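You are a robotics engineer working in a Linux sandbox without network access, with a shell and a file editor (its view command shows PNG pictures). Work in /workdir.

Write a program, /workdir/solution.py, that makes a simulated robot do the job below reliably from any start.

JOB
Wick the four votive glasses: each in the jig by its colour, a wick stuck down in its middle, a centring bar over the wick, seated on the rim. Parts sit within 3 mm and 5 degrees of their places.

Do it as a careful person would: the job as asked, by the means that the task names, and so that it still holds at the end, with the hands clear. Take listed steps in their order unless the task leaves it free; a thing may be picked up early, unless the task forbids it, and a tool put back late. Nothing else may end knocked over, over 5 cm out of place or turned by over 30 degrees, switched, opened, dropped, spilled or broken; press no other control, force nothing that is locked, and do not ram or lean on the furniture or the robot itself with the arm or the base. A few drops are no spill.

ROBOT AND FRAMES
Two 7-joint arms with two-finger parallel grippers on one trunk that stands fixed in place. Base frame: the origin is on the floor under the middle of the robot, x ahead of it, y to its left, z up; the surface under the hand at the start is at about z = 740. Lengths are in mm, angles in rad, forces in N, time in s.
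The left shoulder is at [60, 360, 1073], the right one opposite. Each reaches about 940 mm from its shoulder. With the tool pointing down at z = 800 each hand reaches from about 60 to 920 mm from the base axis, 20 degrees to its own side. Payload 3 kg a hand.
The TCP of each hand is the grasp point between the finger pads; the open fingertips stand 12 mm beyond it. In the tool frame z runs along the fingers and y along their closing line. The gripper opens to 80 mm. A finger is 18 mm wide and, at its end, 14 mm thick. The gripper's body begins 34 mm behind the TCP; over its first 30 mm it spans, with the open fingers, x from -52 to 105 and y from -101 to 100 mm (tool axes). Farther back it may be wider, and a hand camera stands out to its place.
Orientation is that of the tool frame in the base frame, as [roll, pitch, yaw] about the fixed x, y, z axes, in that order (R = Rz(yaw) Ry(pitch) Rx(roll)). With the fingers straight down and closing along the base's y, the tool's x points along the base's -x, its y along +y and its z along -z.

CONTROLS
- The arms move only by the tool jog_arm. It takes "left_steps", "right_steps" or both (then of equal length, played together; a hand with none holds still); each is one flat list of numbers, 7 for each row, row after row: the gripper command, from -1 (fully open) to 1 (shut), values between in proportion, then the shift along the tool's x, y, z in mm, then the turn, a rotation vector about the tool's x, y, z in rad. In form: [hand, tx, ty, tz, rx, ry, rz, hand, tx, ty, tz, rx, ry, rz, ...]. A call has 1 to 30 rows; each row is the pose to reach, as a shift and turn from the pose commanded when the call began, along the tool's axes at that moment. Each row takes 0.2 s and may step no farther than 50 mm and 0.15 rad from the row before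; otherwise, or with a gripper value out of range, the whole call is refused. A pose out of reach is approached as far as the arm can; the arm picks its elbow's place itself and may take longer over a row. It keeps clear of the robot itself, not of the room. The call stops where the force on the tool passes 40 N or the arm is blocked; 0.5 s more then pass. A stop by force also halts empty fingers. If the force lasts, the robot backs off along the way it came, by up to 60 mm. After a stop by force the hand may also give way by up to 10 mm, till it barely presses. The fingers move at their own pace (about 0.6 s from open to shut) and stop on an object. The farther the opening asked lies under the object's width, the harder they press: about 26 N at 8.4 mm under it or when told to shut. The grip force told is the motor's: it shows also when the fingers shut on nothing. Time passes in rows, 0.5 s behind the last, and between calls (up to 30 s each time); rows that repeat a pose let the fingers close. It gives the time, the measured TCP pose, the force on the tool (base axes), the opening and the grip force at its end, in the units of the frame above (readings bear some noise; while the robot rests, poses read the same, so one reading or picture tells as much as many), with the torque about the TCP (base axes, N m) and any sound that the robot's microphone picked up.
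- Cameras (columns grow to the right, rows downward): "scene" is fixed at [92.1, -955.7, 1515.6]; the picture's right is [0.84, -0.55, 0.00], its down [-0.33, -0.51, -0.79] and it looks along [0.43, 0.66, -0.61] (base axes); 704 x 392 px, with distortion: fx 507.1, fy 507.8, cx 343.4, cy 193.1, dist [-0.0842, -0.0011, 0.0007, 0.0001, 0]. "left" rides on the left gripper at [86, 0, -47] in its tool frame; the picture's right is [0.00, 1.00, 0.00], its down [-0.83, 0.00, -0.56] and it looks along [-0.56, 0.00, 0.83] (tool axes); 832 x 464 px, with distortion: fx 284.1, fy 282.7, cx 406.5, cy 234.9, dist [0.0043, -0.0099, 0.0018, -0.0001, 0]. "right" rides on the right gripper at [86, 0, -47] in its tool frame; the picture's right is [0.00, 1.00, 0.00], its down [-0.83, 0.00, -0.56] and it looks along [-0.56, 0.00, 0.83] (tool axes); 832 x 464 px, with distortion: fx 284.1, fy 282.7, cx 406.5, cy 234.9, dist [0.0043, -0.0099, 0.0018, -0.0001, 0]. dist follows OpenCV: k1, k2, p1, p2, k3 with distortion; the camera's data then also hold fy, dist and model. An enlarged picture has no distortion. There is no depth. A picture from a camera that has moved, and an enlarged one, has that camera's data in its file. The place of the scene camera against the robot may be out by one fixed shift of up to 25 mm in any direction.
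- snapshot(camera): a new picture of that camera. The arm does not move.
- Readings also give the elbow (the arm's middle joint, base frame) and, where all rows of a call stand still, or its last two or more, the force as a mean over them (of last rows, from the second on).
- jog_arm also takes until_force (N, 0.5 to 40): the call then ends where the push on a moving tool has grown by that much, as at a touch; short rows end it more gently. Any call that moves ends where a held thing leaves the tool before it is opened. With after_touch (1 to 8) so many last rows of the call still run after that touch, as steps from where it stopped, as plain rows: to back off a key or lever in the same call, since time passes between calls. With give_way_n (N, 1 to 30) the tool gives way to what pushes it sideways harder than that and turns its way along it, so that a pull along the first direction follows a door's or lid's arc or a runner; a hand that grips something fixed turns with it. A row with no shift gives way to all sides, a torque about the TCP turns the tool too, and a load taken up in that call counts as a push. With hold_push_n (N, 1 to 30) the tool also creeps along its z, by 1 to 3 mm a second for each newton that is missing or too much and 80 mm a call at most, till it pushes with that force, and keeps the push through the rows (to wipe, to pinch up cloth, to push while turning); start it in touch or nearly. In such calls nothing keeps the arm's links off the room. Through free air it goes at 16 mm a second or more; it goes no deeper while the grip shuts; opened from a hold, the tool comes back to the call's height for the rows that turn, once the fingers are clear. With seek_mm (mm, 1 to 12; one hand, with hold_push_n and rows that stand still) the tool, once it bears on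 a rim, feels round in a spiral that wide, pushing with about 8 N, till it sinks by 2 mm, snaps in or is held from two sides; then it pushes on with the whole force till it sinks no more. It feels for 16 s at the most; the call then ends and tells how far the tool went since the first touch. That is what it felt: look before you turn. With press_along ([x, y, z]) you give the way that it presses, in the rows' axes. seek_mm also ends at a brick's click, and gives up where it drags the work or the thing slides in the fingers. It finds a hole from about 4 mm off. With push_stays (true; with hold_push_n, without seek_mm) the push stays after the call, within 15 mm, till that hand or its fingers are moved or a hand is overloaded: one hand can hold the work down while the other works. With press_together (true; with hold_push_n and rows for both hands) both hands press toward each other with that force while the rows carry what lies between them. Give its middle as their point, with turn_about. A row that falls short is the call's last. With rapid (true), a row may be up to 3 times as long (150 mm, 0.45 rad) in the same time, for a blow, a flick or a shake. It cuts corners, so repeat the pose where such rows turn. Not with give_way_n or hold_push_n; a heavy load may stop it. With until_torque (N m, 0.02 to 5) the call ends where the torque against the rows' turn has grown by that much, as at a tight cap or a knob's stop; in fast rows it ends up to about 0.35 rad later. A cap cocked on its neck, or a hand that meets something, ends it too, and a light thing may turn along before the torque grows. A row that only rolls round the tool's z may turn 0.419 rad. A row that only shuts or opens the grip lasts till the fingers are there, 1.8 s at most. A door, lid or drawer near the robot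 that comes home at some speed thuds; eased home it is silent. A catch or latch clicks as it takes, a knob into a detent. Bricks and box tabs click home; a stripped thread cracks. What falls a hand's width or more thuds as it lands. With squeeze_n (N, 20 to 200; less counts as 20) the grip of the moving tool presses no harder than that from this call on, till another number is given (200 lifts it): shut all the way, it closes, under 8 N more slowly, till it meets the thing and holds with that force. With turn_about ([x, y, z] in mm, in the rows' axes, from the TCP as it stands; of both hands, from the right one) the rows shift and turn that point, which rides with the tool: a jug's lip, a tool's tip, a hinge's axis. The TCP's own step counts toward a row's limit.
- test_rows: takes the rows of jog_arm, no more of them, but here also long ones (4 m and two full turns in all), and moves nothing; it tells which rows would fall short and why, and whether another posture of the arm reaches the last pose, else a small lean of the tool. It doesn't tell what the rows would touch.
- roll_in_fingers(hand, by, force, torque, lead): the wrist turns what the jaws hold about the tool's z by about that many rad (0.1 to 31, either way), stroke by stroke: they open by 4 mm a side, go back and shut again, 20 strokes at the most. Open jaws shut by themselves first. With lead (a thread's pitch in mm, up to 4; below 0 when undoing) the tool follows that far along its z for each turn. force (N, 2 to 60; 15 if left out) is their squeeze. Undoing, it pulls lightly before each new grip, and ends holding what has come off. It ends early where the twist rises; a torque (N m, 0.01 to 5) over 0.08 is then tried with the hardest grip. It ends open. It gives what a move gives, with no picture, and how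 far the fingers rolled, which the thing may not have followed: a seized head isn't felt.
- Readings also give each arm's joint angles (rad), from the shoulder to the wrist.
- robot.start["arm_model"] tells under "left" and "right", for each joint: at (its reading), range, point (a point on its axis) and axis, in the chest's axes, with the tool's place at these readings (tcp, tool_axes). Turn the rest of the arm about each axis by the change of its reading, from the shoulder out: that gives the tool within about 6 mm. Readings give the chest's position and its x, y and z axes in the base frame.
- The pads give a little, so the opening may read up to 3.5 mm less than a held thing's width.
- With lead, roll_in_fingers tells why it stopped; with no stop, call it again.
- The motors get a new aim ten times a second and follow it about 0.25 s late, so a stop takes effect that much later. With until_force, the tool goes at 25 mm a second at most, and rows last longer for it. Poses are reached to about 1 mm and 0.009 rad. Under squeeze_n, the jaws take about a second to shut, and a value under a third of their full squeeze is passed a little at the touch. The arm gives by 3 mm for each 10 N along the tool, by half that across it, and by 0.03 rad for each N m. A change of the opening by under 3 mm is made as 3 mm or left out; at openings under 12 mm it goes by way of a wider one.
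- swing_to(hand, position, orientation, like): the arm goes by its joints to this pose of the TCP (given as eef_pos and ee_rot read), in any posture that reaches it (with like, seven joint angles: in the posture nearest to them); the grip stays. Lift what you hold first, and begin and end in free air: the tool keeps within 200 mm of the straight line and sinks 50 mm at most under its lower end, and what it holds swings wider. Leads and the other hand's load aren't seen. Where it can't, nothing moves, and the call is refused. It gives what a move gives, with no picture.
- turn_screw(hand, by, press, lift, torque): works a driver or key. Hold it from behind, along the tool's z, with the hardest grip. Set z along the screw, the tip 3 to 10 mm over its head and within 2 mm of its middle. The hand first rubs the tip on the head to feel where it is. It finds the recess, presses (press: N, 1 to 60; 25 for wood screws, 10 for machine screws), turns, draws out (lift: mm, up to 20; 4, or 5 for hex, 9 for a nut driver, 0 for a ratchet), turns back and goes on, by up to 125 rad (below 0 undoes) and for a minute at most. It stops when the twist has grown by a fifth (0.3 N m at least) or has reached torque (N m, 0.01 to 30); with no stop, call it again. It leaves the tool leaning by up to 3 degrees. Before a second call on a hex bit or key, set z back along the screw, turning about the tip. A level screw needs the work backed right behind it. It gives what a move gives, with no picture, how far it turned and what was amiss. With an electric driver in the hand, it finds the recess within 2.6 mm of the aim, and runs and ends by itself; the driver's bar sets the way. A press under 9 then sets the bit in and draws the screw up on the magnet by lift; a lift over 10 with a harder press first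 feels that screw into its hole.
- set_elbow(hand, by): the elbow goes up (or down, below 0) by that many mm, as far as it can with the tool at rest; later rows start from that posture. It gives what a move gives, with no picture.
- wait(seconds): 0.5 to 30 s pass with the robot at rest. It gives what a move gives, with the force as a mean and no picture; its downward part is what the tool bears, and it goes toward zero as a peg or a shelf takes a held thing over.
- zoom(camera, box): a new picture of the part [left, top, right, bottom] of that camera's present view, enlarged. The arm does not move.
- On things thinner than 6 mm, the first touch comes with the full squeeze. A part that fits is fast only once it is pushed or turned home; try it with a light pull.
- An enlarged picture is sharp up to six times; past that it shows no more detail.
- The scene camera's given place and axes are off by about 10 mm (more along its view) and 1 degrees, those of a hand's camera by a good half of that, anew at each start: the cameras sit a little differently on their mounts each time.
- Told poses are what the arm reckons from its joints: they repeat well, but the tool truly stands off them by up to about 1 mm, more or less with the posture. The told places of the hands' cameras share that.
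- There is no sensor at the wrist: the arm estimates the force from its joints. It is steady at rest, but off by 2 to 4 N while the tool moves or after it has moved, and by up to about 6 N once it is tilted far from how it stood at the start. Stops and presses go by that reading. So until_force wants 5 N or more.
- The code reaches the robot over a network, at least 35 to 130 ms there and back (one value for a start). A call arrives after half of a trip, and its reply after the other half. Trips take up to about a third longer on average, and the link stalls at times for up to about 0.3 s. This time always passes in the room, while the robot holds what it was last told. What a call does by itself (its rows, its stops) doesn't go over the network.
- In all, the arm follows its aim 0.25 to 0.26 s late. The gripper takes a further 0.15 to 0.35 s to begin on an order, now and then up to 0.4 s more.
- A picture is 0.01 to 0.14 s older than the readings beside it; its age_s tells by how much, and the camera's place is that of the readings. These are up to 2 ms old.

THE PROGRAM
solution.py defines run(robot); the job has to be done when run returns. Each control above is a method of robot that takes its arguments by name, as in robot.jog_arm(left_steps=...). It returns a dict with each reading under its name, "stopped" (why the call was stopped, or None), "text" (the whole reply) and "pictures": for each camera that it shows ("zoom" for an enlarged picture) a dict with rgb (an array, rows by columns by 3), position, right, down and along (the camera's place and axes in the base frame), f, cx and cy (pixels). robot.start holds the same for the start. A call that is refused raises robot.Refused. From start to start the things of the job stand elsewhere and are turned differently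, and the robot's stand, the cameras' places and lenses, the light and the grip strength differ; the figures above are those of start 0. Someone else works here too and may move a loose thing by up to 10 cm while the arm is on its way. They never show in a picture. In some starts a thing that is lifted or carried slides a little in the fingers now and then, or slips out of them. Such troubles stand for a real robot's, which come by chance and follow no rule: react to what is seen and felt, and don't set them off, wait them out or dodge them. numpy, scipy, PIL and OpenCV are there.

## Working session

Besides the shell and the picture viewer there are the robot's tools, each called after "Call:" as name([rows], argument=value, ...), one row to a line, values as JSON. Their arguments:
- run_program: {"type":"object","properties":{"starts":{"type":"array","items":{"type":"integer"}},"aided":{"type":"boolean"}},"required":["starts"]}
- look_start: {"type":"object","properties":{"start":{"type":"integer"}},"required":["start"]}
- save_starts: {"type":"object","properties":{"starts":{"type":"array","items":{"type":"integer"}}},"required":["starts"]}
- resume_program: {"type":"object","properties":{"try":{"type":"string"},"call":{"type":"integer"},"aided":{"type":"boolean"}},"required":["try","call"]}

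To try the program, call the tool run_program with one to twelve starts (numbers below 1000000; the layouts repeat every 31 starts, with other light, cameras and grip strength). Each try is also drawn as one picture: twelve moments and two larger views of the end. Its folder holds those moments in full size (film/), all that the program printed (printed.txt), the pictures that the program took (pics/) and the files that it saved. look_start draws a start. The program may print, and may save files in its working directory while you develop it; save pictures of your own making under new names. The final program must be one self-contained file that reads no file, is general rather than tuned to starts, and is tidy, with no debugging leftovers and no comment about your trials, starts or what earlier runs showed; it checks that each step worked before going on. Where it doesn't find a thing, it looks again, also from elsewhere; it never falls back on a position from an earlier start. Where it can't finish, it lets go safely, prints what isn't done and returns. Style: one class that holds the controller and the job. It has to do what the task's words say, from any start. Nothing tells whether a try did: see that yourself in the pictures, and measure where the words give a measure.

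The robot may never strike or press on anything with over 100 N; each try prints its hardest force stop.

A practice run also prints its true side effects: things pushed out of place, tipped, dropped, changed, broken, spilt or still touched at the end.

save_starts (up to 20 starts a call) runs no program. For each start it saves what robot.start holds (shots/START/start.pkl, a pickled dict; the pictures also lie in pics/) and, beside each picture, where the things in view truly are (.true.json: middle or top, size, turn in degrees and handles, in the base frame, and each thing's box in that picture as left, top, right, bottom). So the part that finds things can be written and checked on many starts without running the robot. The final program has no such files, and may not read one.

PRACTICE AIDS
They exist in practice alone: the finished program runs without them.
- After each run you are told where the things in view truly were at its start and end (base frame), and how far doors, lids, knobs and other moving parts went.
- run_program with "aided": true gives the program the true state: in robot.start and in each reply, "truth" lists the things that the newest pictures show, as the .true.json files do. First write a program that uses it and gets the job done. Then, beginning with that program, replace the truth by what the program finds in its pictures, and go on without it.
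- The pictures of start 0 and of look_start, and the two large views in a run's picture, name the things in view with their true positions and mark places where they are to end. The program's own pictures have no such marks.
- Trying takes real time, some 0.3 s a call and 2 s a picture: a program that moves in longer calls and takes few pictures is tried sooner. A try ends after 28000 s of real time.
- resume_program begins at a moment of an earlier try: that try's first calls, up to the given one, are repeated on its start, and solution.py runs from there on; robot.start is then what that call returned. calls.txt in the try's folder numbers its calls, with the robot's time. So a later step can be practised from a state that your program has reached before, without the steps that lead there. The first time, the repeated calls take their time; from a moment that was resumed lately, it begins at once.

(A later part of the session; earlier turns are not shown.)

```bash
cd /workdir; ls; cat build.sh; wc -l src/*.py; cat src/p1*.py
```

```text
build.sh
dev
pics
runs
shots
solution.py
src
start0
#!/bin/bash
cd /workdir; cat src/p1.py src/p2.py src/p3.py src/p4.py > solution.py
[ "$1" = final ] || cat src/dbg.py >> solution.py
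python3 -c "import solution"
  133 src/dbg.py
  402 src/p1.py
  212 src/p2.py
  156 src/p3.py
  739 src/p4.py
 1642 total
"""Wick four votive glasses: glasses into the jig, then the wicks, then the centring bars.

Lengths are in mm and angles in rad. A hand's pose is [x, y, z, yaw, lean, tilt]: with the
angles at zero the fingers point down and close along the base's y; lean turns them about
their closing line, away from the hand camera, and tilt takes that line out of level. A thing
has a frame (R, p) in the middle of its underside, with z up when it stands.
"""
import itertools
from types import SimpleNamespace as Record

import cv2
import numpy as np
from scipy.optimize import least_squares, linear_sum_assignment
from scipy.spatial.transform import Rotation

HANDS = ("left", "right")
UP = np.array([0.0, 0.0, 1.0])
TABLE_Z = 740.0
WORK_CENTRE, WORK_HALF = (650.0, -230.0), (370.0, 690.0)

JIG_HALF, JIG_HEIGHT = (49.0, 168.0), 22.0
POCKET_X, POCKET_YS, POCKET_FLOOR = 8.0, (-126.0, -42.0, 42.0, 126.0), 8.0
DOT_X, DOT_RADIUS = -36.0, 8.4
GLASS_RADIUS, GLASS_BORE, GLASS_HEIGHT, GLASS_FLOOR, GLASS_HEEL = 27.0, 24.0, 62.0, 6.0, 3.0
WICK_RADIUS, WICK_HEIGHT, TAB_RADIUS, TAB_HEIGHT = 1.3, 92.0, 10.0, 1.5
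BAR_HALF, BAR_HEIGHT, BAR_BOSS, SLOT_HALF = (36.0, 9.0), 16.0, 4.0, (6.0, 2.5)
BOARD_HALF, BOARD_HEIGHT, WICK_PITCH = (110.0, 35.0), 4.0, 54.0
LEAFLET_HALF, LEAFLET_LENGTH, LEAFLET_LEAN, LEAFLET_DEPTH = 210.0, 302.0, 0.51, 195.0

# Tints: log(red / green) and log(blue / green), less those of the table.
TINTS = {"yellow": (0.24, -0.51), "blue": (-0.13, 0.29),
         "pink": (0.36, 0.11), "green": (-0.22, -0.15)}

CAMERA_AT = np.array([86.0, 0.0, -47.5])
CAMERA_AXES = np.array([[0.0, 1.0, 0.0], [-0.8268, 0.0, -0.5625], [-0.5625, 0.0, 0.8268]]).T
FULL_OPENING = 80.0
PAD_AT = np.array([0.0, 0.0, 3.0])

STAGES = ("glass in the jig", "wick stuck down", "bar on the rim")
WICK_PRESS, BAR_PRESS = 13.0, 11.0
ROWS_PER_CALL = 9
LEAN_RANGE = (-1.05, 0.79)

HOME = {"left": (390, 370, 1060, 0, 0, 0), "right": (390, -500, 1060, 0, 0, 0)}
LOOKOUTS = {"left": [(410, 90, 1080, 0, 0, 0), (610, 110, 1040, 0, 0, 0)],
            "right": [(450, -260, 1090, 0, 0, 0), (620, -540, 1035, 0, -0.15, 0),
                      (440, -560, 1035, 0, -0.15, 0)]}


# ---------------------------------------------------------------- geometry

def unit(v):
    return v / (np.linalg.norm(v, axis=-1, keepdims=True) + 1e-9)


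def wrap(angle, period=2 * np.pi):
    return (angle + period / 2) % period - period / 2


def turn(axis, angles):
    """Rotation matrices about one axis."""
    return Rotation.from_rotvec(np.multiply.outer(angles, axis)).as_matrix()


def heading(R):
    return np.arctan2(R[1, 0], R[0, 0])


def upright(thing):
    return thing.R[2, 2] > np.cos(0.09)


def tool_axes(poses):
    """The tool's orientation for one pose or many."""
    angles = np.asarray(poses)[..., [3, 5, 4]] * (1, 1, -1)
    return Rotation.from_euler("ZXY", angles).as_matrix() * (-1, 1, -1)


def tool_angles(R):
    return Rotation.from_matrix(R * (-1, 1, -1)).as_euler("ZXY")[[0, 2, 1]] * (1, -1, 1)


def raised(pose, by):
    return pose + np.multiply.outer(by, [0, 0, 1, 0, 0, 0])


def grid(*axes):
    return np.stack(np.meshgrid(*axes, indexing="ij"), -1)


# ---------------------------------------------------------------- outlines
# An outline lists a thing's visible edges as rows of [point, tangent] in its own frame,
# for a camera at `eye` in that frame.

def circle(x, y, z, radius, count):
    a = np.linspace(0, 2 * np.pi, count, endpoint=False)
    return np.c_[x + radius * np.cos(a), y + radius * np.sin(a), z + 0 * a,
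                 -np.sin(a), np.cos(a), 0 * a]


def line(start, end, count):
    along = np.subtract(end, start)
    points = start + np.outer((np.arange(count) + 1) / (count + 1), along)
    return np.c_[points, np.tile(unit(along), (count, 1))]


def rectangle(half, z, counts):
    x, y = half
    return np.vstack([line((-x, k * y, z), (x, k * y, z), counts[0]) for k in (-1, 1)]
                     + [line((k * x, -y, z), (k * x, y, z), counts[1]) for k in (-1, 1)])


def flanks(eye, radius, low, high, count):
    """The two silhouette lines of an upright cylinder."""
    distance = np.hypot(eye[0], eye[1])
    if distance < radius + 15:
        return np.empty((0, 6))
    angles = np.arctan2(eye[1], eye[0]) + np.array([-1, 1]) * np.arccos(radius / distance)
    return np.vstack([line((x, y, low), (x, y, high), count)
                      for x, y in radius * np.c_[np.cos(angles), np.sin(angles)]])


def rim_outline(eye):
    return np.vstack([circle(0, 0, GLASS_HEIGHT, r, 48) for r in (GLASS_RADIUS, GLASS_BORE)])


def bridged_rim_outline(eye):
    rim = rim_outline(eye)
    return rim[np.abs(rim[:, 1]) > BAR_HALF[1] + 3]


def glass_outline(eye):
    def near_side(edge):
        return edge[((eye[:2] - edge[:, :2]) * edge[:, :2]).sum(1) > 0]
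    foot, lip = (circle(0, 0, z, GLASS_RADIUS, 48) for z in (GLASS_HEEL, GLASS_HEIGHT))
    return np.vstack([rim_outline(eye) if eye[2] > GLASS_HEIGHT + 8 else near_side(lip),
                      foot if eye[2] < 0 else near_side(foot),
                      flanks(eye, GLASS_RADIUS, 0, GLASS_HEIGHT, 12)])


def tab_outline(eye):
    return circle(0, 0, TAB_HEIGHT, TAB_RADIUS, 40)


def wick_outline(eye):
    return np.vstack([tab_outline(eye), flanks(eye, WICK_RADIUS, 6, WICK_HEIGHT, 16)])


def pinched_wick_outline(eye):
    """A wick looks narrower between the fingers."""
    across = unit(np.cross(UP, eye))
    narrow = np.eye(3) - 0.12 * np.outer(across, across)
    return (wick_outline(eye).reshape(-1, 3) @ narrow).reshape(-1, 6)


def wick_end_outline(eye):
    return np.vstack([circle(0, 0, WICK_HEIGHT, WICK_RADIUS, 16),
                      flanks(eye, WICK_RADIUS, WICK_HEIGHT - 14, WICK_HEIGHT, 10)])


def bar_outline(eye):
    lower = rectangle(BAR_HALF, BAR_BOSS, (20, 6))
    outward = np.sign(lower[:, :2]) * np.abs(lower[:, [4, 3]])
    facing = (unit(eye - lower[:, :3])[:, :2] * outward).sum(1) > 0.1
    lower[np.abs(lower[:, 0]) < 19, 2] = 0
    return np.vstack([rectangle(BAR_HALF, BAR_HEIGHT, (20, 8)), lower[facing],
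                      rectangle(SLOT_HALF, BAR_HEIGHT, (8, 5))])


def jig_outline(eye):
    return np.vstack([rectangle(JIG_HALF, JIG_HEIGHT, (44, 16))]
                     + [circle(DOT_X, y, JIG_HEIGHT, DOT_RADIUS, 24) for y in POCKET_YS])


def leaflet_outline(eye):
    """The card's border and ruled panels; its frame is in the middle of its lower edge."""
    def at(y, t):
        return t * np.sin(LEAFLET_LEAN), y, 2 + t * np.cos(LEAFLET_LEAN)
    return np.vstack([line(at(-LEAFLET_HALF, t), at(LEAFLET_HALF, t), 20) for t in (0, 140)]
                     + [line(at(y, 0), at(y, 270), 10)
                        for y in (-LEAFLET_HALF, -67.3, 67.3, LEAFLET_HALF)])


# ---------------------------------------------------------------- camera
# A view is a picture with the tool's frame (R, p) and the record of its camera. The
# camera's `mount` is its shift and turn away from the nominal place on the hand.

def tool_frame_of(picture):
    axes = np.array([picture["right"], picture["down"], picture["along"]]).T
    R = Rotation.from_matrix(axes @ CAMERA_AXES.T).as_matrix()
    return R, np.asarray(picture["position"]) - R @ CAMERA_AT


def make_view(picture, camera, opening):
    R, p = tool_frame_of(picture)
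    image = cv2.GaussianBlur(np.asarray(picture["rgb"], np.float32), (0, 0), 0.8)
    view = Record(R=R, p=p + camera.offset, camera=camera, image=image, blurred={},
                  focal=np.array([picture["f"], picture.get("fy", picture["f"])]),
                  centre=np.array([picture["cx"], picture["cy"]]),
                  distortion=picture.get("dist", np.zeros(5)))
    log = np.log(image + 8)
    view.colour = np.dstack([log[..., 0] - log[..., 1], log[..., 2] - log[..., 1], log[..., 1]])

    # Edge directions as doubled angles, of a length that saturates for clear edges.
    gx, gy = (cv2.Sobel(image, cv2.CV_32F, *d, scale=1 / 8) for d in ((1, 0), (0, 1)))
    xx, yy, xy = (gx * gx).sum(2), (gy * gy).sum(2), (gx * gy).sum(2)
    grain = max(3.0, 5 * float(np.median((xx + yy)[::4, ::4])))
    view.edges = np.dstack([xx - yy, 2 * xy]) / (xx + yy + grain)[..., None]
    view.faint = np.sqrt(grain)

    view.clear = np.zeros(image.shape[:2], np.float32)
    view.clear[4:-4, 4:-4] = 1
    sections = [(13, -0.3, 15), (-7, -0.3, 15), (-24, 7, 25), (-36, 7, 25)]
    for side, part in itertools.product((-1, 1), zip(sections, sections[1:])):
        corners = [(x, side * (opening / 2 + y), z)
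                   for z, *ys in part for y in ys for x in (-10.5, 10.5)]
        pixels = project(view, view.p + np.array(corners) @ R.T)
        cv2.fillConvexPoly(view.clear, cv2.convexHull(pixels.astype(np.int32)), 0)
    view.edges *= view.clear[..., None]
    return view


def eye_of(view):
    return view.p + view.R @ (CAMERA_AT + view.camera.mount[:3])


def project(view, points):
    axes = view.R @ CAMERA_AXES @ Rotation.from_rotvec(view.camera.mount[3:]).as_matrix()
    q = (points - eye_of(view)) @ axes
    depth = np.maximum(q[..., 2], 1.0)
    x, y = np.clip(q[..., 0] / depth, -9, 9), np.clip(q[..., 1] / depth, -9, 9)
    if np.any(view.distortion):
        k1, k2, p1, p2, k3 = view.distortion
        r = np.minimum(x * x + y * y, 4.0)
        gain = 1 + r * (k1 + r * (k2 + r * k3))
        x, y = (x * gain + 2 * p1 * x * y + p2 * (r + 2 * x * x),
                y * gain + 2 * p2 * x * y + p1 * (r + 2 * y * y))
    return np.stack([x, y], -1) * view.focal + view.centre


def sample(layer, pixels):
    """A picture layer's values at a two-dimensional array of pixels; zero outside it."""
    return cv2.remap(layer, pixels.astype(np.float32), None, cv2.INTER_LINEAR)


def level_grid(centre, half, step, z):
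    xs, ys = (c + np.arange(-h, h + step / 2, step) for c, h in zip(centre, half))
    return grid(xs, ys, [z])[:, :, 0]


def colours_at(view, points):
    """Tints and log brightness against the table's, and whether the points are in sight."""
    pixels = project(view, points)
    seen = sample(view.clear, pixels)
    return (sample(view.colour, pixels) - view.camera.table) * seen[..., None], seen


def table_colour(view):
    pixels = project(view, level_grid(WORK_CENTRE, (200, 450), 5, TABLE_Z))
    return np.median(sample(view.colour, pixels)[sample(view.clear, pixels) > 0.9], axis=0)


def ramp(value, low, high):
    return np.clip((value - low) / (high - low), 0, 1).astype(np.float32)


def likeness(colours, tint):
    """From 0 to 1: how well colours match a tint, which glare may have paled."""
    length = np.linalg.norm(tint)
    along = colours[..., :2] @ np.array(tint) / length
    across = np.abs(colours[..., :2] @ np.array([-tint[1], tint[0]])) / length
    return (ramp(along, 0.2 * length, 0.5 * length)
            * ramp(np.arctan2(across, along), 0.55, 0.3))


def peaks(score, least, apart, most):
    """Indices of the highest peaks of a map, at least `apart` cells from each other."""
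    score, found = score.astype(np.float32), []
    while len(found) < most and score.max() > least:
        i, j = np.unravel_index(score.argmax(), score.shape)
        found.append((i, j))
        cv2.circle(score, (int(j), int(i)), int(apart), -1.0, -1)
    return found


def mean_over(layer, mask):
    return cv2.filter2D(layer, -1, (mask / mask.sum()).astype(np.float32),
                        borderType=cv2.BORDER_CONSTANT)


# ---------------------------------------------------------------- fitting outlines

def image_outline(view, outline, R, p):
    """Pixels and edge normals of an outline, for one frame or many."""
    R = np.swapaxes(R, -1, -2)
    points = outline[:, :3] @ R + p[..., None, :]
    pixels = project(view, points)
    along = unit(project(view, points + 0.2 * outline[:, 3:] @ R) - pixels)
    return pixels, along[..., ::-1] * (1, -1)


def agreement(view, outline, R, p, blur):
    """For many frames: how well each outline point lies along an edge, and if it is in sight."""
    blur = round(min(max(blur, 0.5), 8.0) * 2) / 2
    if blur not in view.blurred:
        view.blurred[blur] = cv2.GaussianBlur(view.edges, (0, 0), blur)
    pixels, n = image_outline(view, outline, R, p)
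    field = sample(view.blurred[blur], pixels)
    return (field[..., 0] * (n[..., 0] ** 2 - n[..., 1] ** 2)
            + field[..., 1] * 2 * n[..., 0] * n[..., 1]), sample(view.clear, pixels)


def mean_in_sight(scores, seen):
    return scores.sum(1) / np.maximum(seen.sum(1), 0.5 * seen.shape[1])


def nearest_edges(view, outline, R, p, reach):
    """The outline's points that have an edge within `reach` pixels, with edge and normal."""
    pixels, normals = image_outline(view, outline, R, p)
    steps = np.arange(-reach - 1, reach + 1.01, 0.5)
    across = pixels[:, None] + steps[:, None] * normals[:, None]
    along = (normals[:, ::-1] * (1, -1))[:, None]
    profile = sum(sample(view.image, across + k * along) for k in (-1.3, 0, 1.3)) / 3
    slope = np.linalg.norm(profile[:, 2:] - profile[:, :-2], axis=2)
    before, here, after = slope[:, :-2], slope[:, 1:-1], slope[:, 2:]
    strength = here * ((here > before) & (here >= after) & (here > view.faint))
    best = (np.sqrt(strength) * np.exp(-(steps[2:-2] / reach) ** 2)).argmax(1)
    at = np.arange(len(best)), best
    bend = np.minimum(before[at] - 2 * here[at] + after[at], -1e-6)
    shift = steps[2:-2][best] + 0.25 * (before[at] - after[at]) / bend
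    good = (strength[at] > 0) & (sample(view.clear, across).min(1) > 0.9)
    return outline[good, :3], (pixels + shift[:, None] * normals)[good], normals[good]


def scale_at(view, point):
    """Pixels to the mm at a point."""
    return view.focal[0] / np.linalg.norm(point - eye_of(view))


def outline_in(view, shape, R, p):
    return shape((eye_of(view) - p) @ R)


def refine(views, shape, frame, x, spread, reaches):
    """Least-squares fit of an outline to the edges near it; `frame` maps x to (R, p)."""
    for reach in reaches:
        R, p = frame(x)
        found = [nearest_edges(v, outline_in(v, shape, R, p), R, p, reach) for v in views]

        def misses(y):
            R, p = frame(y)
            return np.concatenate([((project(v, points @ R.T + p) - edges) * normals).sum(1)
                                   for v, (points, edges, normals) in zip(views, found)]
                                  + [y / spread])
        x = least_squares(misses, x, loss="cauchy", f_scale=reach / 4, x_scale=spread,
                          max_nfev=15).x
    return x


def support(views, shape, R, p):
    """From 0 to 1: how much of an outline the pictures bear out."""
    parts = [agreement(v, outline_in(v, shape, R, p), R[None], p[None], 0.5) for v in views]
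    return mean_in_sight(*(np.hstack(part) for part in zip(*parts)))[0]


def best_trial(views, shape, frame, spans, steps):
    """Of a grid of x within `spans`, the one at which an outline fits best, and its score."""
    trials = grid(*[np.arange(-round(s / d), round(s / d) + 1) * d
                    for s, d in zip(spans, steps)]).reshape(-1, len(spans))
    R, p = frame(np.zeros(len(spans)))
    score = -0.03 * ((trials / spans) ** 2).mean(1)
    for view in views:
        outline, blur = outline_in(view, shape, R, p), 0.5 * steps[0] * scale_at(view, p)
        for i in range(0, len(trials), 2000):
            chunk = slice(i, i + 2000)
            score[chunk] += mean_in_sight(*agreement(view, outline, *frame(trials[chunk]), blur))
    return trials[score.argmax()], score.max()


def fit(views, shape, frame, spans, steps):
    """Search x within `spans` for the frame in which an outline fits best, then refine it."""
    x, _ = best_trial(views, shape, frame, spans, steps)
    reach = np.clip(1.2 * steps[0] * max(scale_at(v, frame(x)[1]) for v in views), 2.5, 7)
    x = refine(views, shape, frame, x, np.array(spans, float), (reach, 2.5, 2))
    R, p = frame(x)
    return Record(R=R, p=p, x=x, support=support(views, shape, R, p))


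def sliding(p, R=np.eye(3)):
    """Frames of a thing on a level surface, by x = [shift in x and y] and, if given, its turn."""
    def frame(x):
        angle = x[..., 2] if x.shape[-1] > 2 else 0 * x[..., 0]
        return turn(UP, angle) @ R, p + x[..., :2] @ np.eye(3)[:2]
    return frame


def tumbling(middle, R):
    """Frames of a glass, by x = [shift of its middle, turn about its own x and y]."""
    def frame(x):
        turned = R @ Rotation.from_rotvec(x[..., 3:] @ np.eye(3)[:2]).as_matrix()
        return turned, middle + x[..., :3] - turned[..., 2] * GLASS_HEIGHT / 2
    return frame
```

```bash
cd /workdir; cat src/p2*.py
```

```text
# ---------------------------------------------------------------- finding things

def best_oblongs(layer, half, border, step, yaw_count):
    """For each cell: how well the layer fills an oblong but not its border, and at what yaw."""
    size = int((np.hypot(*half) + border[1]) / step)
    offsets = grid(*[np.arange(-size, size + 1) * step] * 2)
    yaws = np.linspace(-np.pi / 2, np.pi / 2, yaw_count, endpoint=False)
    scores = []
    for yaw in yaws:
        beyond = (np.abs(offsets @ turn(UP, yaw)[:2, :2]) - half).max(-1)
        inside, around = beyond <= 0, (beyond > border[0]) & (beyond <= border[1])
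        kernel = (inside / inside.sum() - around / around.sum()).astype(np.float32)
        scores.append(cv2.filter2D(layer, -1, kernel, borderType=cv2.BORDER_REPLICATE))
    return np.max(scores, 0), yaws[np.argmax(scores, 0)]


def find_dot(view, near):
    """The centre of the round spot near a point, and how much it differs from all around it."""
    points = level_grid(near, (38, 38), 1, near[2])
    colours, seen = colours_at(view, points)
    tints = cv2.GaussianBlur(colours[..., :2], (0, 0), 1.5)
    middle = cv2.GaussianBlur(colours[..., :2], (0, 0), 4)
    ring = np.round(circle(0, 0, 0, DOT_RADIUS + 2.5, 12)[:, :2]).astype(int)
    contrast = np.min([np.linalg.norm(np.roll(tints, shift, (0, 1)) - middle, axis=2)
                       * np.roll(seen, shift, (0, 1)) for shift in ring], 0) * seen
    inner = contrast[12:-12, 12:-12]
    i, j = np.unravel_index(inner.argmax(), inner.shape)
    return points[i + 12, j + 12], inner[i, j]


def find_dots(view, R, p):
    """The pixels of the jig's dots, as far as they show and agree, given its rough frame."""
    expected = p + np.array([(DOT_X, y, JIG_HEIGHT) for y in POCKET_YS]) @ R.T
    spots, contrasts = map(np.array, zip(*[find_dot(view, point) for point in expected]))
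    offsets = spots - expected
    agree = (np.linalg.norm(offsets[:, None] - offsets, axis=2)
             < 4 + 0.07 * np.abs(np.subtract.outer(POCKET_YS, POCKET_YS)))
    groups = [list(group) for size in range(len(spots) + 1)
              for group in itertools.combinations(np.flatnonzero(contrasts > 0.06), size)
              if agree[np.ix_(group, group)].all()]
    best = max(groups, key=lambda group: contrasts[group].sum())
    return Record(R=R, p=p + offsets[best].sum(0) / max(len(best), 1), contrast=contrasts[best].sum(),
                  dots={i: project(view, spots[i]) for i in best})


def find_jig(view):
    """The wooden jig's rough frame and its dots, or None."""
    points = level_grid(WORK_CENTRE, WORK_HALF, 4, TABLE_Z + JIG_HEIGHT)
    colours, _ = colours_at(view, points)
    wood = ramp(colours[..., 0] - colours[..., 1], 0.12, 0.27) * ramp(colours[..., 0], 0.05, 0.12)
    score, yaws = best_oblongs(wood, JIG_HALF, (0, 24), 4, 60)
    for at in peaks(score, 0.4, 30, 3):
        jig = max((find_dots(view, turn(UP, yaws[at] + flip), points[at] - JIG_HEIGHT * UP)
                   for flip in (0, np.pi)), key=lambda way: way.contrast)
        if len(jig.dots) >= 3:
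            return jig
    return None


def calibrate(sightings):
    """Set a camera's mount from (view, rough jig) pairs; gives the jig as that hand finds it."""
    views = [view for view, _ in sightings]
    camera, first = views[0].camera, sightings[0][1]
    place = sliding(first.p, first.R)
    spread = np.array([50, 50, 0.3, 10, 10, 10, 0.02, 0.02, 0.02])

    def frame(x):
        camera.mount = x[3:].copy()
        return place(x[:3])

    def dot_misses(x):
        R, p = frame(x)
        return np.concatenate([project(view, p + R @ (DOT_X, POCKET_YS[i], JIG_HEIGHT)) - pixel
                               for view, jig in sightings for i, pixel in jig.dots.items()]
                              + [x / spread])
    x = least_squares(dot_misses, np.zeros(9), loss="soft_l1", x_scale=spread).x
    R, p = frame(refine(views, jig_outline, frame, x, spread, (5, 3, 2, 2)))
    return Record(R=R, p=p, support=min(support([v], jig_outline, R, p) for v in views))


def dot_colours(views, jig):
    """The colours' names in the order of the pockets."""
    spots = np.array([circle(DOT_X, y, JIG_HEIGHT, 3, 8)[:, :3] for y in POCKET_YS])
    tints = sum(colours_at(view, spots @ jig.R.T + jig.p)[0].sum(1) for view in views)[:, :2]
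    _, order = linear_sum_assignment(-unit(tints) @ unit(np.array(list(TINTS.values()))).T)
    return [list(TINTS)[k] for k in order]


def find_leaflet(views, jig):
    """The leaflet that stands behind the jig."""
    frame = sliding(jig.p + (220, 0, 0))
    rough = fit(views, leaflet_outline, frame, (170, 300, 0.42), (10, 10, 0.06))
    return fit(views, leaflet_outline, sliding(rough.p, rough.R), (15, 15, 0.06), (3, 3, 0.015))


def find_glasses(view):
    rims = level_grid(WORK_CENTRE, WORK_HALF, 2, TABLE_Z + GLASS_HEIGHT)
    at_rim, _ = colours_at(view, rims)
    at_waist, _ = colours_at(view, rims - 45 * UP)
    radius = np.linalg.norm(grid(*[np.arange(-40, 41, 2)] * 2), axis=-1)
    disc, ring = radius < GLASS_RADIUS, (radius > GLASS_RADIUS + 2) & (radius < 38)
    for colour, tint in TINTS.items():
        like = likeness(at_rim, tint)
        score = (0.7 * mean_over(like, disc) + 0.3 * mean_over(likeness(at_waist, tint), disc)
                 - 0.8 * mean_over(like, ring))
        for at in peaks(score, 0.25, 25, 3):
            glass = fit([view], glass_outline, sliding(rims[at] - GLASS_HEIGHT * UP),
                        (16, 16), (2, 2))
            if glass.support > 0.45:
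                yield Record(kind="glass", colour=colour, R=glass.R, p=glass.p,
                             merit=glass.support * score[at])


def colour_patches(views, colour):
    """Points at which some views show a patch of a glass's colour and size."""
    points = level_grid(WORK_CENTRE, np.add(WORK_HALF, 80), 4, TABLE_Z + 38)
    colours, seen = zip(*[colours_at(view, points) for view in views])
    like = sum(likeness(c, TINTS[colour]) for c in colours) / np.maximum(sum(seen), 1)
    radius = np.linalg.norm(grid(*[np.arange(-68, 69, 4)] * 2), axis=-1)
    score = mean_over(like, radius < 26) - mean_over(like, (radius > 52) & (radius < 68))
    return [points[at] for at in peaks(score, 0.3, 10, 2)]


def find_stray_glass(views, colour):
    """A glass however it stands or lies, from close views out of several directions, or None."""
    def evidence(glass):
        core = glass.p + grid((-12, 12), (-12, 12), (15, 31, 47)).reshape(1, -1, 3) @ glass.R.T
        return (glass.support - 0.4) * sum(
            len(outline_in(view, glass_outline, glass.R, glass.p))
            * ramp(likeness(colours_at(view, core)[0], TINTS[colour]).mean(), 0.1, 0.5)
            for view in views)
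    attitudes = [turn(UP, bearing) @ turn((0, 1, 0), tilt) for tilt in np.radians(range(0, 91, 15))
                 for bearing in np.linspace(0, 2 * np.pi, 1 + int(23 * np.sin(tilt)), False)]
    frames = [tumbling(p, R) for p in colour_patches(views, colour) for R in attitudes]
    search = (16, 16, 16, 0.15, 0.15), (4, 4, 4, 1, 1)
    frames.sort(key=lambda frame: -best_trial(views, glass_outline, frame, *search)[1])
    glass = max((fit(views, glass_outline, frame, *search) for frame in frames[:14]),
                key=evidence, default=None)
    if glass is None or evidence(glass) < 25:
        return None
    return Record(kind="glass", colour=colour, p=glass.p,
                  R=np.eye(3) if upright(glass) else glass.R)


def find_wicks(view):
    feet = level_grid(WORK_CENTRE, WORK_HALF, 1.5, TABLE_Z + BOARD_HEIGHT)
    pixels = project(view, feet + TAB_HEIGHT * UP)

    def facing(field, direction):
        x, y = np.moveaxis(unit(direction), -1, 0).astype(np.float32)
        return field[..., 0] * (y * y - x * x) - field[..., 1] * 2 * x * y

    # A round tab on the board with a stem that runs straight up from its middle.
    field, (per_x, per_y) = sample(view.edges, pixels), np.gradient(pixels, axis=(0, 1))
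    tab = 0
    for x, y, _, tx, ty, _ in circle(0, 0, 0, TAB_RADIUS / 1.5, 16)[:8]:
        edge = facing(field, tx * per_x + ty * per_y)
        tab = tab + sum(np.roll(edge, (round(k * x), round(k * y)), (0, 1)) for k in (-1, 1)) / 16
    feet = np.array([feet[at] for at in peaks(tab, 0.3, 4, 60)]).reshape(-1, 3)
    stem = line((0, 0, 10), (0, 0, WICK_HEIGHT), 16)
    for foot in feet:
        upright = agreement(view, stem, np.eye(3), foot[None], 2.5 * scale_at(view, foot))[0]
        if np.median(upright) > 0.1:
            wick = fit([view], wick_outline, sliding(foot), (3, 3), (1, 1))
            if wick.support > 0.45:
                yield Record(kind="wick", colour=None, R=wick.R, p=wick.p, merit=wick.support)


def bar_likeness(colours):
    """From 0 to 1: how much colours look like the bars' dark brown."""
    return (ramp(colours[..., 0], 0.08, 0.18) * ramp(colours[..., 1], 0.16, 0.08)
            * ramp(colours[..., 2], 0.25, 0.0))


def find_bars(view):
    points = level_grid(WORK_CENTRE, WORK_HALF, 2, TABLE_Z + 10)
    score, yaws = best_oblongs(bar_likeness(colours_at(view, points)[0]), BAR_HALF, (7, 15), 2, 24)
    for at in peaks(score, 0.5, 11, 10):
        bar = fit([view], bar_outline, sliding(points[at] - 10 * UP, turn(UP, yaws[at])),
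                  (9, 9, 0.2), (1.5, 1.5, 0.05))
        if bar.support > 0.45:
            yield Record(kind="bar", colour=None, R=bar.R, p=bar.p, merit=bar.support * score[at])


FINDERS = {"glass": find_glasses, "wick": find_wicks, "bar": find_bars}


def apart(one, other):
    return np.linalg.norm((one.p - other.p)[:2])


def coincide(one, other):
    return apart(one, other) < (40 if one.kind == "glass" else 16)


def things_in(views, kind):
    """The things of a kind that some views show, those that most views bear out first."""
    sightings = [(thing.merit * np.sqrt(scale_at(view, thing.p)), index, thing)
                 for index, view in enumerate(views) for thing in FINDERS[kind](view)]
    things = []
    for merit, index, thing in sorted(sightings, key=lambda sighting: -sighting[0]):
        same = next((t for t in things if coincide(t, thing)), None)
        if same is None:
            things.append(same := Record(**vars(thing), votes={}))
        same.votes.setdefault(index, merit)
    for thing in things:
        in_row = [t for t in things if kind == "wick" and abs(apart(t, thing) - WICK_PITCH) < 4]
        thing.merit = (sum(thing.votes.values())
                       + 0.4 * max((sum(t.votes.values()) for t in in_row), default=0))
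    return sorted((t for t in things if t.merit > 0.55), key=lambda t: -t.merit)
```

```bash
cd /workdir; cat src/p3*.py; cat src/dbg.py
```

```text
# ---------------------------------------------------------------- reach and clearance

def arm_measures(model, chest):
    points, axes = np.array(model["point"]), np.array(model["axis"])
    forearm, hand = points[4] - points[3], model["tcp"] - points[5]
    return Record(shoulder=points[1] + chest, upper=np.linalg.norm(points[3] - points[1]),
                  fore=np.linalg.norm(forearm), bend=np.arccos(abs(unit(forearm) @ axes[4])),
                  crank=np.linalg.norm(np.cross(hand, axes[6])), hand=abs(hand @ axes[6]),
                  roll_sign=-np.sign(axes[6] @ model["tool_axes"][2]), roll_range=model["range"][6])


def posture(arm, poses):
    """Wrist, elbow and spare reach of an arm with its elbow up, and whether the poses suit it."""
    def dot(a, b):
        return (a * b).sum(-1, keepdims=True)
    axes = tool_axes(poses)
    ahead, fingers = -axes[..., 0], axes[..., 2]
    flange = poses[:, :3] - arm.hand * fingers
    forearm = unit(flange - arm.shoulder)
    for _ in range(6):
        out = unit(forearm - fingers * dot(forearm, fingers))
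        wrist = flange - arm.crank * out
        span = wrist - arm.shoulder
        length, way = np.sqrt(dot(span, span)), unit(span)
        above = unit(UP - way * way[:, 2:])
        angle = np.arccos(np.clip((arm.fore ** 2 + length ** 2 - arm.upper ** 2)
                                  / (2 * arm.fore * length), -1, 1))
        forearm = np.cos(angle + arm.bend) * way - np.sin(angle + arm.bend) * above
    plain = poses[:, 3] - np.arctan2(span[:, 1], span[:, 0])
    roll = np.arctan2(dot(np.cross(ahead, out), fingers), dot(ahead, out))[:, 0]
    roll = arm.roll_sign * (plain + wrap(roll - plain))
    spare = arm.upper + arm.fore - length[:, 0]
    return Record(wrist=wrist, hinge=np.cross(fingers, out), spare=spare, roll=roll,
                  elbow=wrist - arm.fore * (np.cos(angle) * way - np.sin(angle) * above),
                  possible=(spare > 2) & (length[:, 0] > 230) & (dot(forearm, fingers)[:, 0] < 0.97)
                  & (roll > arm.roll_range[0] + 0.2) & (roll < arm.roll_range[1] - 0.2))


def balls(xs, ys, zs, radius):
    return grid(xs, ys, zs, [radius]).reshape(-1, 4).astype(float)


def hand_balls(opening):
    """Rows of [x, y, z, radius] in the tool frame that wrap the fingers, hand and camera."""
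    sides = np.array([-1, 1])
    return np.vstack([
        balls((-4.5, 4.5), np.outer(sides, opening / 2 + np.array([4.5, 9.5])).ravel(), (-2, 7), 5.5),
        balls((-4, 4), sides * (opening / 2 + 14), (-13,), 7),
        balls((-4, 4), sides * (opening / 2 + 17), (-26,), 9),
        balls((-10, 10), np.linspace(-90, 90, 11), (-49, -72, -96), 16),
        balls((-40,), (-8, 8), (-60, -75), 17),
        [(91, 0, -69, 26), (65, 0, -83, 12), (42, 0, -93, 12)],
        balls((0,), (-72, 72), (-135,), 28),
        balls((0,), (0,), (-140, -195, -250), 52)])


def thing_balls(kind):
    """The same for a thing, in its own frame; a glass is given room to slide down."""
    if kind == "glass":
        rings = np.vstack([circle(0, 0, z, GLASS_RADIUS - 5, 14)[:, :3] for z in (-5, 26, 57)])
        return np.c_[rings, np.full(len(rings), 6.0)]
    if kind == "wick":
        return np.vstack([balls((-6, 6), (-6, 6), (3,), 4), balls((0,), (0,), range(15, 92, 15), 3)])
    return balls(np.linspace(-30, 30, 7), (-3, 3), (6, 10), 7)


def gaps_to_block(points, block):
    """Distances to a block that stands on the table: an oblong grown by a radius, with a top."""
    local = (points - block.p) @ turn(UP, block.yaw)
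    beyond = np.abs(local[..., :2]) - block.half
    aside = (np.linalg.norm(np.maximum(beyond, 0), axis=-1) + np.minimum(beyond.max(-1), 0)
             - block.radius)
    over = points[..., 2] - block.top
    gaps = np.where((aside > 0) & (over > 0), np.hypot(aside, over), np.maximum(aside, over))
    if block.lean:
        before = (local[..., 2] * np.sin(block.lean)
                  - (local[..., 0] + block.half[0]) * np.cos(block.lean))
        gaps = np.maximum(gaps, before - block.radius)
    return gaps


def make_block(p, yaw, half, radius, height, lean=0.0):
    return Record(p=p, yaw=yaw, half=np.array(half), radius=radius, top=p[2] + height, lean=lean)


def board_under(feet):
    """The block of the board on which the wicks stand in a row."""
    if len(feet) < 2:
        return None
    middle = np.mean(feet, 0)
    x, y, _ = np.linalg.svd(feet - middle)[2][0]
    return make_block(np.r_[middle[:2], TABLE_Z], np.arctan2(y, x), BOARD_HALF, 0, BOARD_HEIGHT)


def blocks_of(thing):
    if thing.kind == "glass":
        x, y, z = half = thing.R[:, 2] * GLASS_HEIGHT / 2
        return [make_block(thing.p + half, np.arctan2(y, x), (np.hypot(x, y), 0), GLASS_RADIUS,
                           z + GLASS_RADIUS * np.hypot(*thing.R[:2, 2]))]
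    if thing.kind == "wick":
        return [make_block(thing.p, 0, (0, 0), 4, WICK_HEIGHT)]
    return [make_block(thing.p, heading(thing.R), BAR_HALF, 0, BAR_HEIGHT)]


def lean_to_stand(axis):
    """The hand's lean at which an axis, given in the tool frame, points up."""
    return np.arctan2(-axis[..., 0], -axis[..., 2])


def grasps(thing):
    """Ways to take a thing, in groups of one width: poses, opening and a cost for each pose."""
    leans = np.radians(np.arange(-45, 46, 2.5))
    yaws = np.radians(np.arange(-270, 271, 10.0))

    def group(width, opening, yaws, point, cost=0.0, tilts=(0,)):
        poses = grid([0], [0], [0], yaws, leans, np.radians(tilts)).reshape(-1, 6)
        axes = tool_axes(poses)
        poses[:, :3] = point - PAD_AT[2] * axes[..., 2]
        tips = np.abs(axes[:, 2]) @ (7, opening / 2 + 13, 12)
        lift = np.maximum(TABLE_Z + 2.5 + tips - poses[:, 2], 0)
        poses[:, :3] += lift[:, None] * unit(UP - axes[..., 1] * axes[:, 2:, 1])
        return Record(width=width, opening=opening, poses=poses, cost=cost)

    def righting(point, rest, cost):
        """Grasps of a tipped glass by which it can be stood up, but for a tilt that it recovers."""
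        yaws = np.arctan2(thing.R[1, 2], thing.R[0, 2]) + np.pi * np.arange(-2, 3)
        found = group(2 * GLASS_RADIUS, 72, yaws, point, cost)
        lean = lean_to_stand(thing.R[:, 2] @ tool_axes(found.poses))
        found.poses = found.poses[np.abs(lean - np.clip(lean, *LEAN_RANGE)) <= rest]
        return found

    if thing.kind == "glass":
        point = thing.p + (GLASS_HEIGHT - 17) * thing.R[:, 2]
        return ([group(2 * GLASS_RADIUS, 72, yaws, point)] if upright(thing)
                else [righting(point, rest, 6 * rest) for rest in (0, 0.2, 0.45)])
    if thing.kind == "wick":
        return [group(2 * WICK_RADIUS, 24, yaws, thing.p + (WICK_HEIGHT - 18) * UP)]
    along = heading(thing.R) + np.pi * np.arange(-2, 3)
    point = thing.p + (BAR_HEIGHT - 1.2) * UP
    across = [group(2 * BAR_HALF[1], opening, along, point + shift * thing.R[:, 0],
                    cost + abs(shift) / 25, np.arange(-12, 13, 4))
              for shift in (0, -14, 14) for opening, cost in ((34, 0.0), (28, 0.3))]
    endwise = [group(2 * BAR_HALF[0], FULL_OPENING, along + np.pi / 2,
                     point - 2 * UP + shift * thing.R[:, 1], 1.5 + abs(shift) / 50)
               for shift in (0, -7, 7)]
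    askew = [group(2 * BAR_HALF[1], opening, np.r_[along - skew, along + skew],
                   point + shift * thing.R[:, 0], 3 + skew)
             for shift in (0, -22, 22) for skew, opening in ((0.45, 48), (0.85, 70))]
    return across + endwise + askew


def suits_laying(width, pose):
    """Whether a bar held so can be seated without the fingertips meeting the rim."""
    return width <= 2 * BAR_HALF[1] and abs(pose[4]) < 0.2


# ---- development wrapper (not part of the final program)
import pickle as _pk, time as _time, traceback as _tb
np.set_printoptions(precision=2, suppress=True, linewidth=250)
_S = Record(log=None, calls=0, t=0, views=[], job=None, truth=None, t0=_time.time(), limit=1e9)
def _log(*a):
    print(f"[{_S.calls} {_S.t:.1f}s r{_time.time() - _S.t0:.0f}]", *a, file=_S.log, flush=True)
class _Proxy:
    def __init__(s, r): s._r = r; s.start = r.start; s.Refused = r.Refused
    def __getattr__(s, n):
        def f(**kw):
            _S.calls += 1
            if _time.time() - _S.t0 > _S.limit: raise KeyboardInterrupt('real-time guard')
            r = getattr(s._r, n)(**kw)
            _S.t = r.get('time_s', _S.t)
            if n in ('snapshot', 'zoom'): _S.truth = r.get('truth')
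            else:
                x = [l for l in r['text'].split('\n') if not l.startswith(('left_', 'right_', 'chest', 'time', 'right joints', 'left joints'))]
                h = 'left' if 'left_steps' in kw else 'right'
                o = {k: v for k, v in kw.items() if not k.endswith(('steps', 'along'))}
                _log('  jog', h, len(kw.get(h + '_steps', [])) // 7, o or '', r.get(h + '_eef_pos'), 'F', r.get(h + '_contact_force'), 'w', r.get(h + '_gripper_width'), r.get(h + '_gripper_force'), 'q', np.array(r.get(h + '_joint angles')), *[('TOUCH' if 'as much as was asked' in l else 'MSG ' + l) for l in x])
            return r
        return f
_mv = make_view
def make_view(picture, camera, opening):
    v = _mv(picture, camera, opening); v.n = _S.calls
    _S.views.append(dict(n=_S.calls, pic={k: x for k, x in picture.items() if k != 'rgb'}, offset=camera.offset, mount=camera.mount.copy(), table=getattr(camera, 'table', None), opening=opening, truth=_S.truth,
        hand=[h for h in HANDS if _S.job.arms[h].camera is camera][0], held={h: a.held and dict(vars(a.held)) for h, a in _S.job.arms.items()}))
    v.truth = _S.truth
    return v
def _true(v, kind, R, p):
    T = [t for t in (getattr(v, 'truth', None) or []) if kind in t['name']]
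    if not T: return ''
    c = p + R[:, 2] * {'glass': 31, 'wick': 46, 'bar': 8}[kind]
    t = min(T, key=lambda t: np.linalg.norm(c - t['centre']))
    return f"ERR {c - t['centre']} truetilt {t['tilt']}" + (f" dyaw {np.degrees(wrap(heading(R) - np.radians(t['yaw']), np.pi)):.1f}" if kind == 'bar' else '')
_fit = fit
def fit(views, shape, frame, spans, steps, *a, **k):
    import sys
    r = _fit(views, shape, frame, spans, steps, *a, **k)
    who = sys._getframe(1).f_code.co_name
    if not who.startswith('find'):
        n = shape.__name__.split('_')[0]; kind = {'rim': 'glass', 'tab': 'wick', 'pinched': 'wick'}.get(n, n)
        _log(' fit', who, n, 'x', r.x, 'p', r.p, 'tilt %.1f yaw %.1f' % (np.degrees(np.arccos(min(1, r.R[2, 2]))), np.degrees(heading(r.R))), 'sup %.2f' % r.support, _true(views[0], kind, r.R, r.p) if kind in ('glass', 'wick', 'bar') else '')
    return r
_fsg = find_stray_glass
def find_stray_glass(views, colour):
    t0 = _time.process_time(); g = _fsg(views, colour)
    T = [t for v in views for t in (v.truth or []) if colour in t['name']]
    _log('STRAY', colour, [v.n for v in views], g and (g.p + 31 * g.R[:, 2], 'tilt %.0f' % np.degrees(np.arccos(g.R[2, 2]))), 'true', T and (T[-1]['centre'], T[-1]['tilt']), 'cpu %.1f' % (_time.process_time() - t0)); return g
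_cal = calibrate
def calibrate(s):
    r = _cal(s); m = s[0][0].camera.mount
    _log('calib', [len(j.dots) for _, j in s], m[:3], np.degrees(m[3:]), 'jig', r.p, '%.2f' % np.degrees(heading(r.R)), 'sup %.2f' % r.support); return r
def _d(x):
    if isinstance(x, Record): return f"{getattr(x, 'colour', '') or ''}{getattr(x, 'kind', '')}{getattr(x, 'p', '')}" if not hasattr(x, 'image') else 'view'
    if isinstance(x, (list, tuple)): return '[' + ' '.join(map(_d, x)) + ']'
    return str(x)
def _wrap(n):
    f = getattr(VotiveJob, n)
    def g(self, *a, **k):
        _log('>', n, *map(_d, a))
        try: r = f(self, *a, **k)
        except Setback as e:
            if not hasattr(e, 'seen'): _log('SETBACK', n, e); e.seen = 1
            raise
        if n == 'survey': _log('found', *[f"{_d(t)}{'' if t.R[2,2]>.9 else 'LYING'}{getattr(t,'merit',0):.2f}" for t in sorted(self.loose, key=lambda t: t.kind)])
        if n == 'pick': _log('picked', self.pose(a[0]), 'held', self.arms[a[0]].held.p, 'w', self.width(a[0]))
        return r
    setattr(VotiveJob, n, g)
for _n in 'survey search pick pick_again set_aside seat_glass stick_wick lay_bar recover let_go inspect'.split():
    if hasattr(VotiveJob, _n): _wrap(_n)
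_trk = VotiveJob.track
def _track(self, hand, asked):
    R, p = self.measured(hand)
    _S.inno.append(np.r_[_S.calls, p - asked[:3], Rotation.from_matrix(R @ tool_axes(asked).T).as_rotvec(), bool(self.reading['stopped']), posture(self.arms[hand], asked[None]).roll[0] - self.reading[hand + '_joint angles'][6], posture(self.arms[hand], asked[None]).spare[0]])
    _trk(self, hand, asked)
VotiveJob.track = _track
_MODE = 'drop'
def _practice(robot):
    # practice with aid: wicks go back to the table, since a wick in a glass makes the simulator crawl
    _S.limit = 4000; _S.variant = int(robot.start['left_eef_pos'][0] * 10) % 4; _S.once = set()
    _bg, _down, _lay, _aim = VotiveJob.best_grasp, VotiveJob.set_wick_down, VotiveJob.lay_bar, VotiveJob.aim
    def first(k):
        if k in _S.once: return False
        _S.once.add(k); return True
    def dry(s, h, pocket):
        s.add_move(h, raised(s.pose(h), 66), 14.0); s.go(h)
        s.set_aside(h); s.loose[-1].used = True
        pocket.parts['wick'] = Record(kind='ghost', colour=None, R=np.eye(3), p=pocket.parts['glass'].p + GLASS_FLOOR * UP)
        pocket.stage += 1
    VotiveJob.best_grasp = lambda s, h, t, *a: None if getattr(t, 'used', 0) else _bg(s, h, t, *a)
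    if _MODE == 'dry':
        VotiveJob.set_wick_down = dry
    if _MODE == 'drop':   # glasses only; each is let fall once on its way
        rng = np.random.default_rng(int(robot.start['left_eef_pos'][0] * 10)); _go, _adv = VotiveJob.go, VotiveJob.advance
        def go(s, h, *a, **k):
            arm = s.arms[h]
            if arm.held and not k and len(arm.rows) > 5 and first(arm.held.colour):
                n = int(rng.integers(3, min(len(arm.rows) - 1, 9))); arm.rows = [r.copy() for r in arm.rows[:n + 3]]
                for r in arm.rows[n:]: r[6] = 66
                c = arm.held.colour; arm.held, arm.opening = None, 66; _log('DROP', n); _go(s, h)
                raise Setback(f'dropped {c}', arm.p)
            return _go(s, h, *a, **k)
        def adv(s):
            for k in s.pockets: k.stage = 3 * (k.stage > 0)
            if not s.done(): _adv(s)
        VotiveJob.go, VotiveJob.advance = go, adv
    if _MODE == 'semi':   # one real wick and its bar only
        def down(s, h, pocket):
            if _S.variant == 0 and first('w'):
                _log('OFFSET wick'); s.add_move(h, s.pose(h) + (5, 3, 0, 0, 0, 0)); s.go(h)
            _down(s, h, pocket)
            if pocket.stage == 2:
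                for k in s.pockets: k.stage = 2 if k is pocket else 3
        def aim(s, h, spot, *a):
            if _S.variant == 1 and s.arms[h].held.kind == 'bar' and first('b'):
                _log('OFFSET bar'); spot = spot + (3.2, 0, 0)
            return _aim(s, h, spot, *a)
        VotiveJob.set_wick_down, VotiveJob.aim, VotiveJob.inspect = down, aim, lambda s: None
def run(robot):
    if 'truth' in robot.start: _practice(robot)
    _S.log = open('log.txt', 'w'); _S.inno = []; t0 = _time.time(); c0 = _time.process_time(); _log('clock', _time.strftime('%H:%M:%S'))
    try:
        _S.job = VotiveJob(_Proxy(robot)); _S.job.run()
    except Exception:
        _log(_tb.format_exc()); raise
    finally:
        j = _S.job
        _log('END', sum(len(k.parts) for k in j.pockets), 'real %.0f cpu %.0f' % (_time.time() - t0, _time.process_time() - c0))
        _pk.dump(dict(views=_S.views, inno=np.array(_S.inno), jig=j.jig and (j.jig.R, j.jig.p), leaflet=j.leaflet and (j.leaflet.R, j.leaflet.p), mounts={h: a.camera.mount for h, a in j.arms.items()}, tables={h: getattr(a.camera, 'table', None) for h, a in j.arms.items()},
                 parts=[{n: (t.R, t.p) for n, t in k.parts.items()} for k in j.pockets]), open('dbg.pkl', 'wb'))
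```

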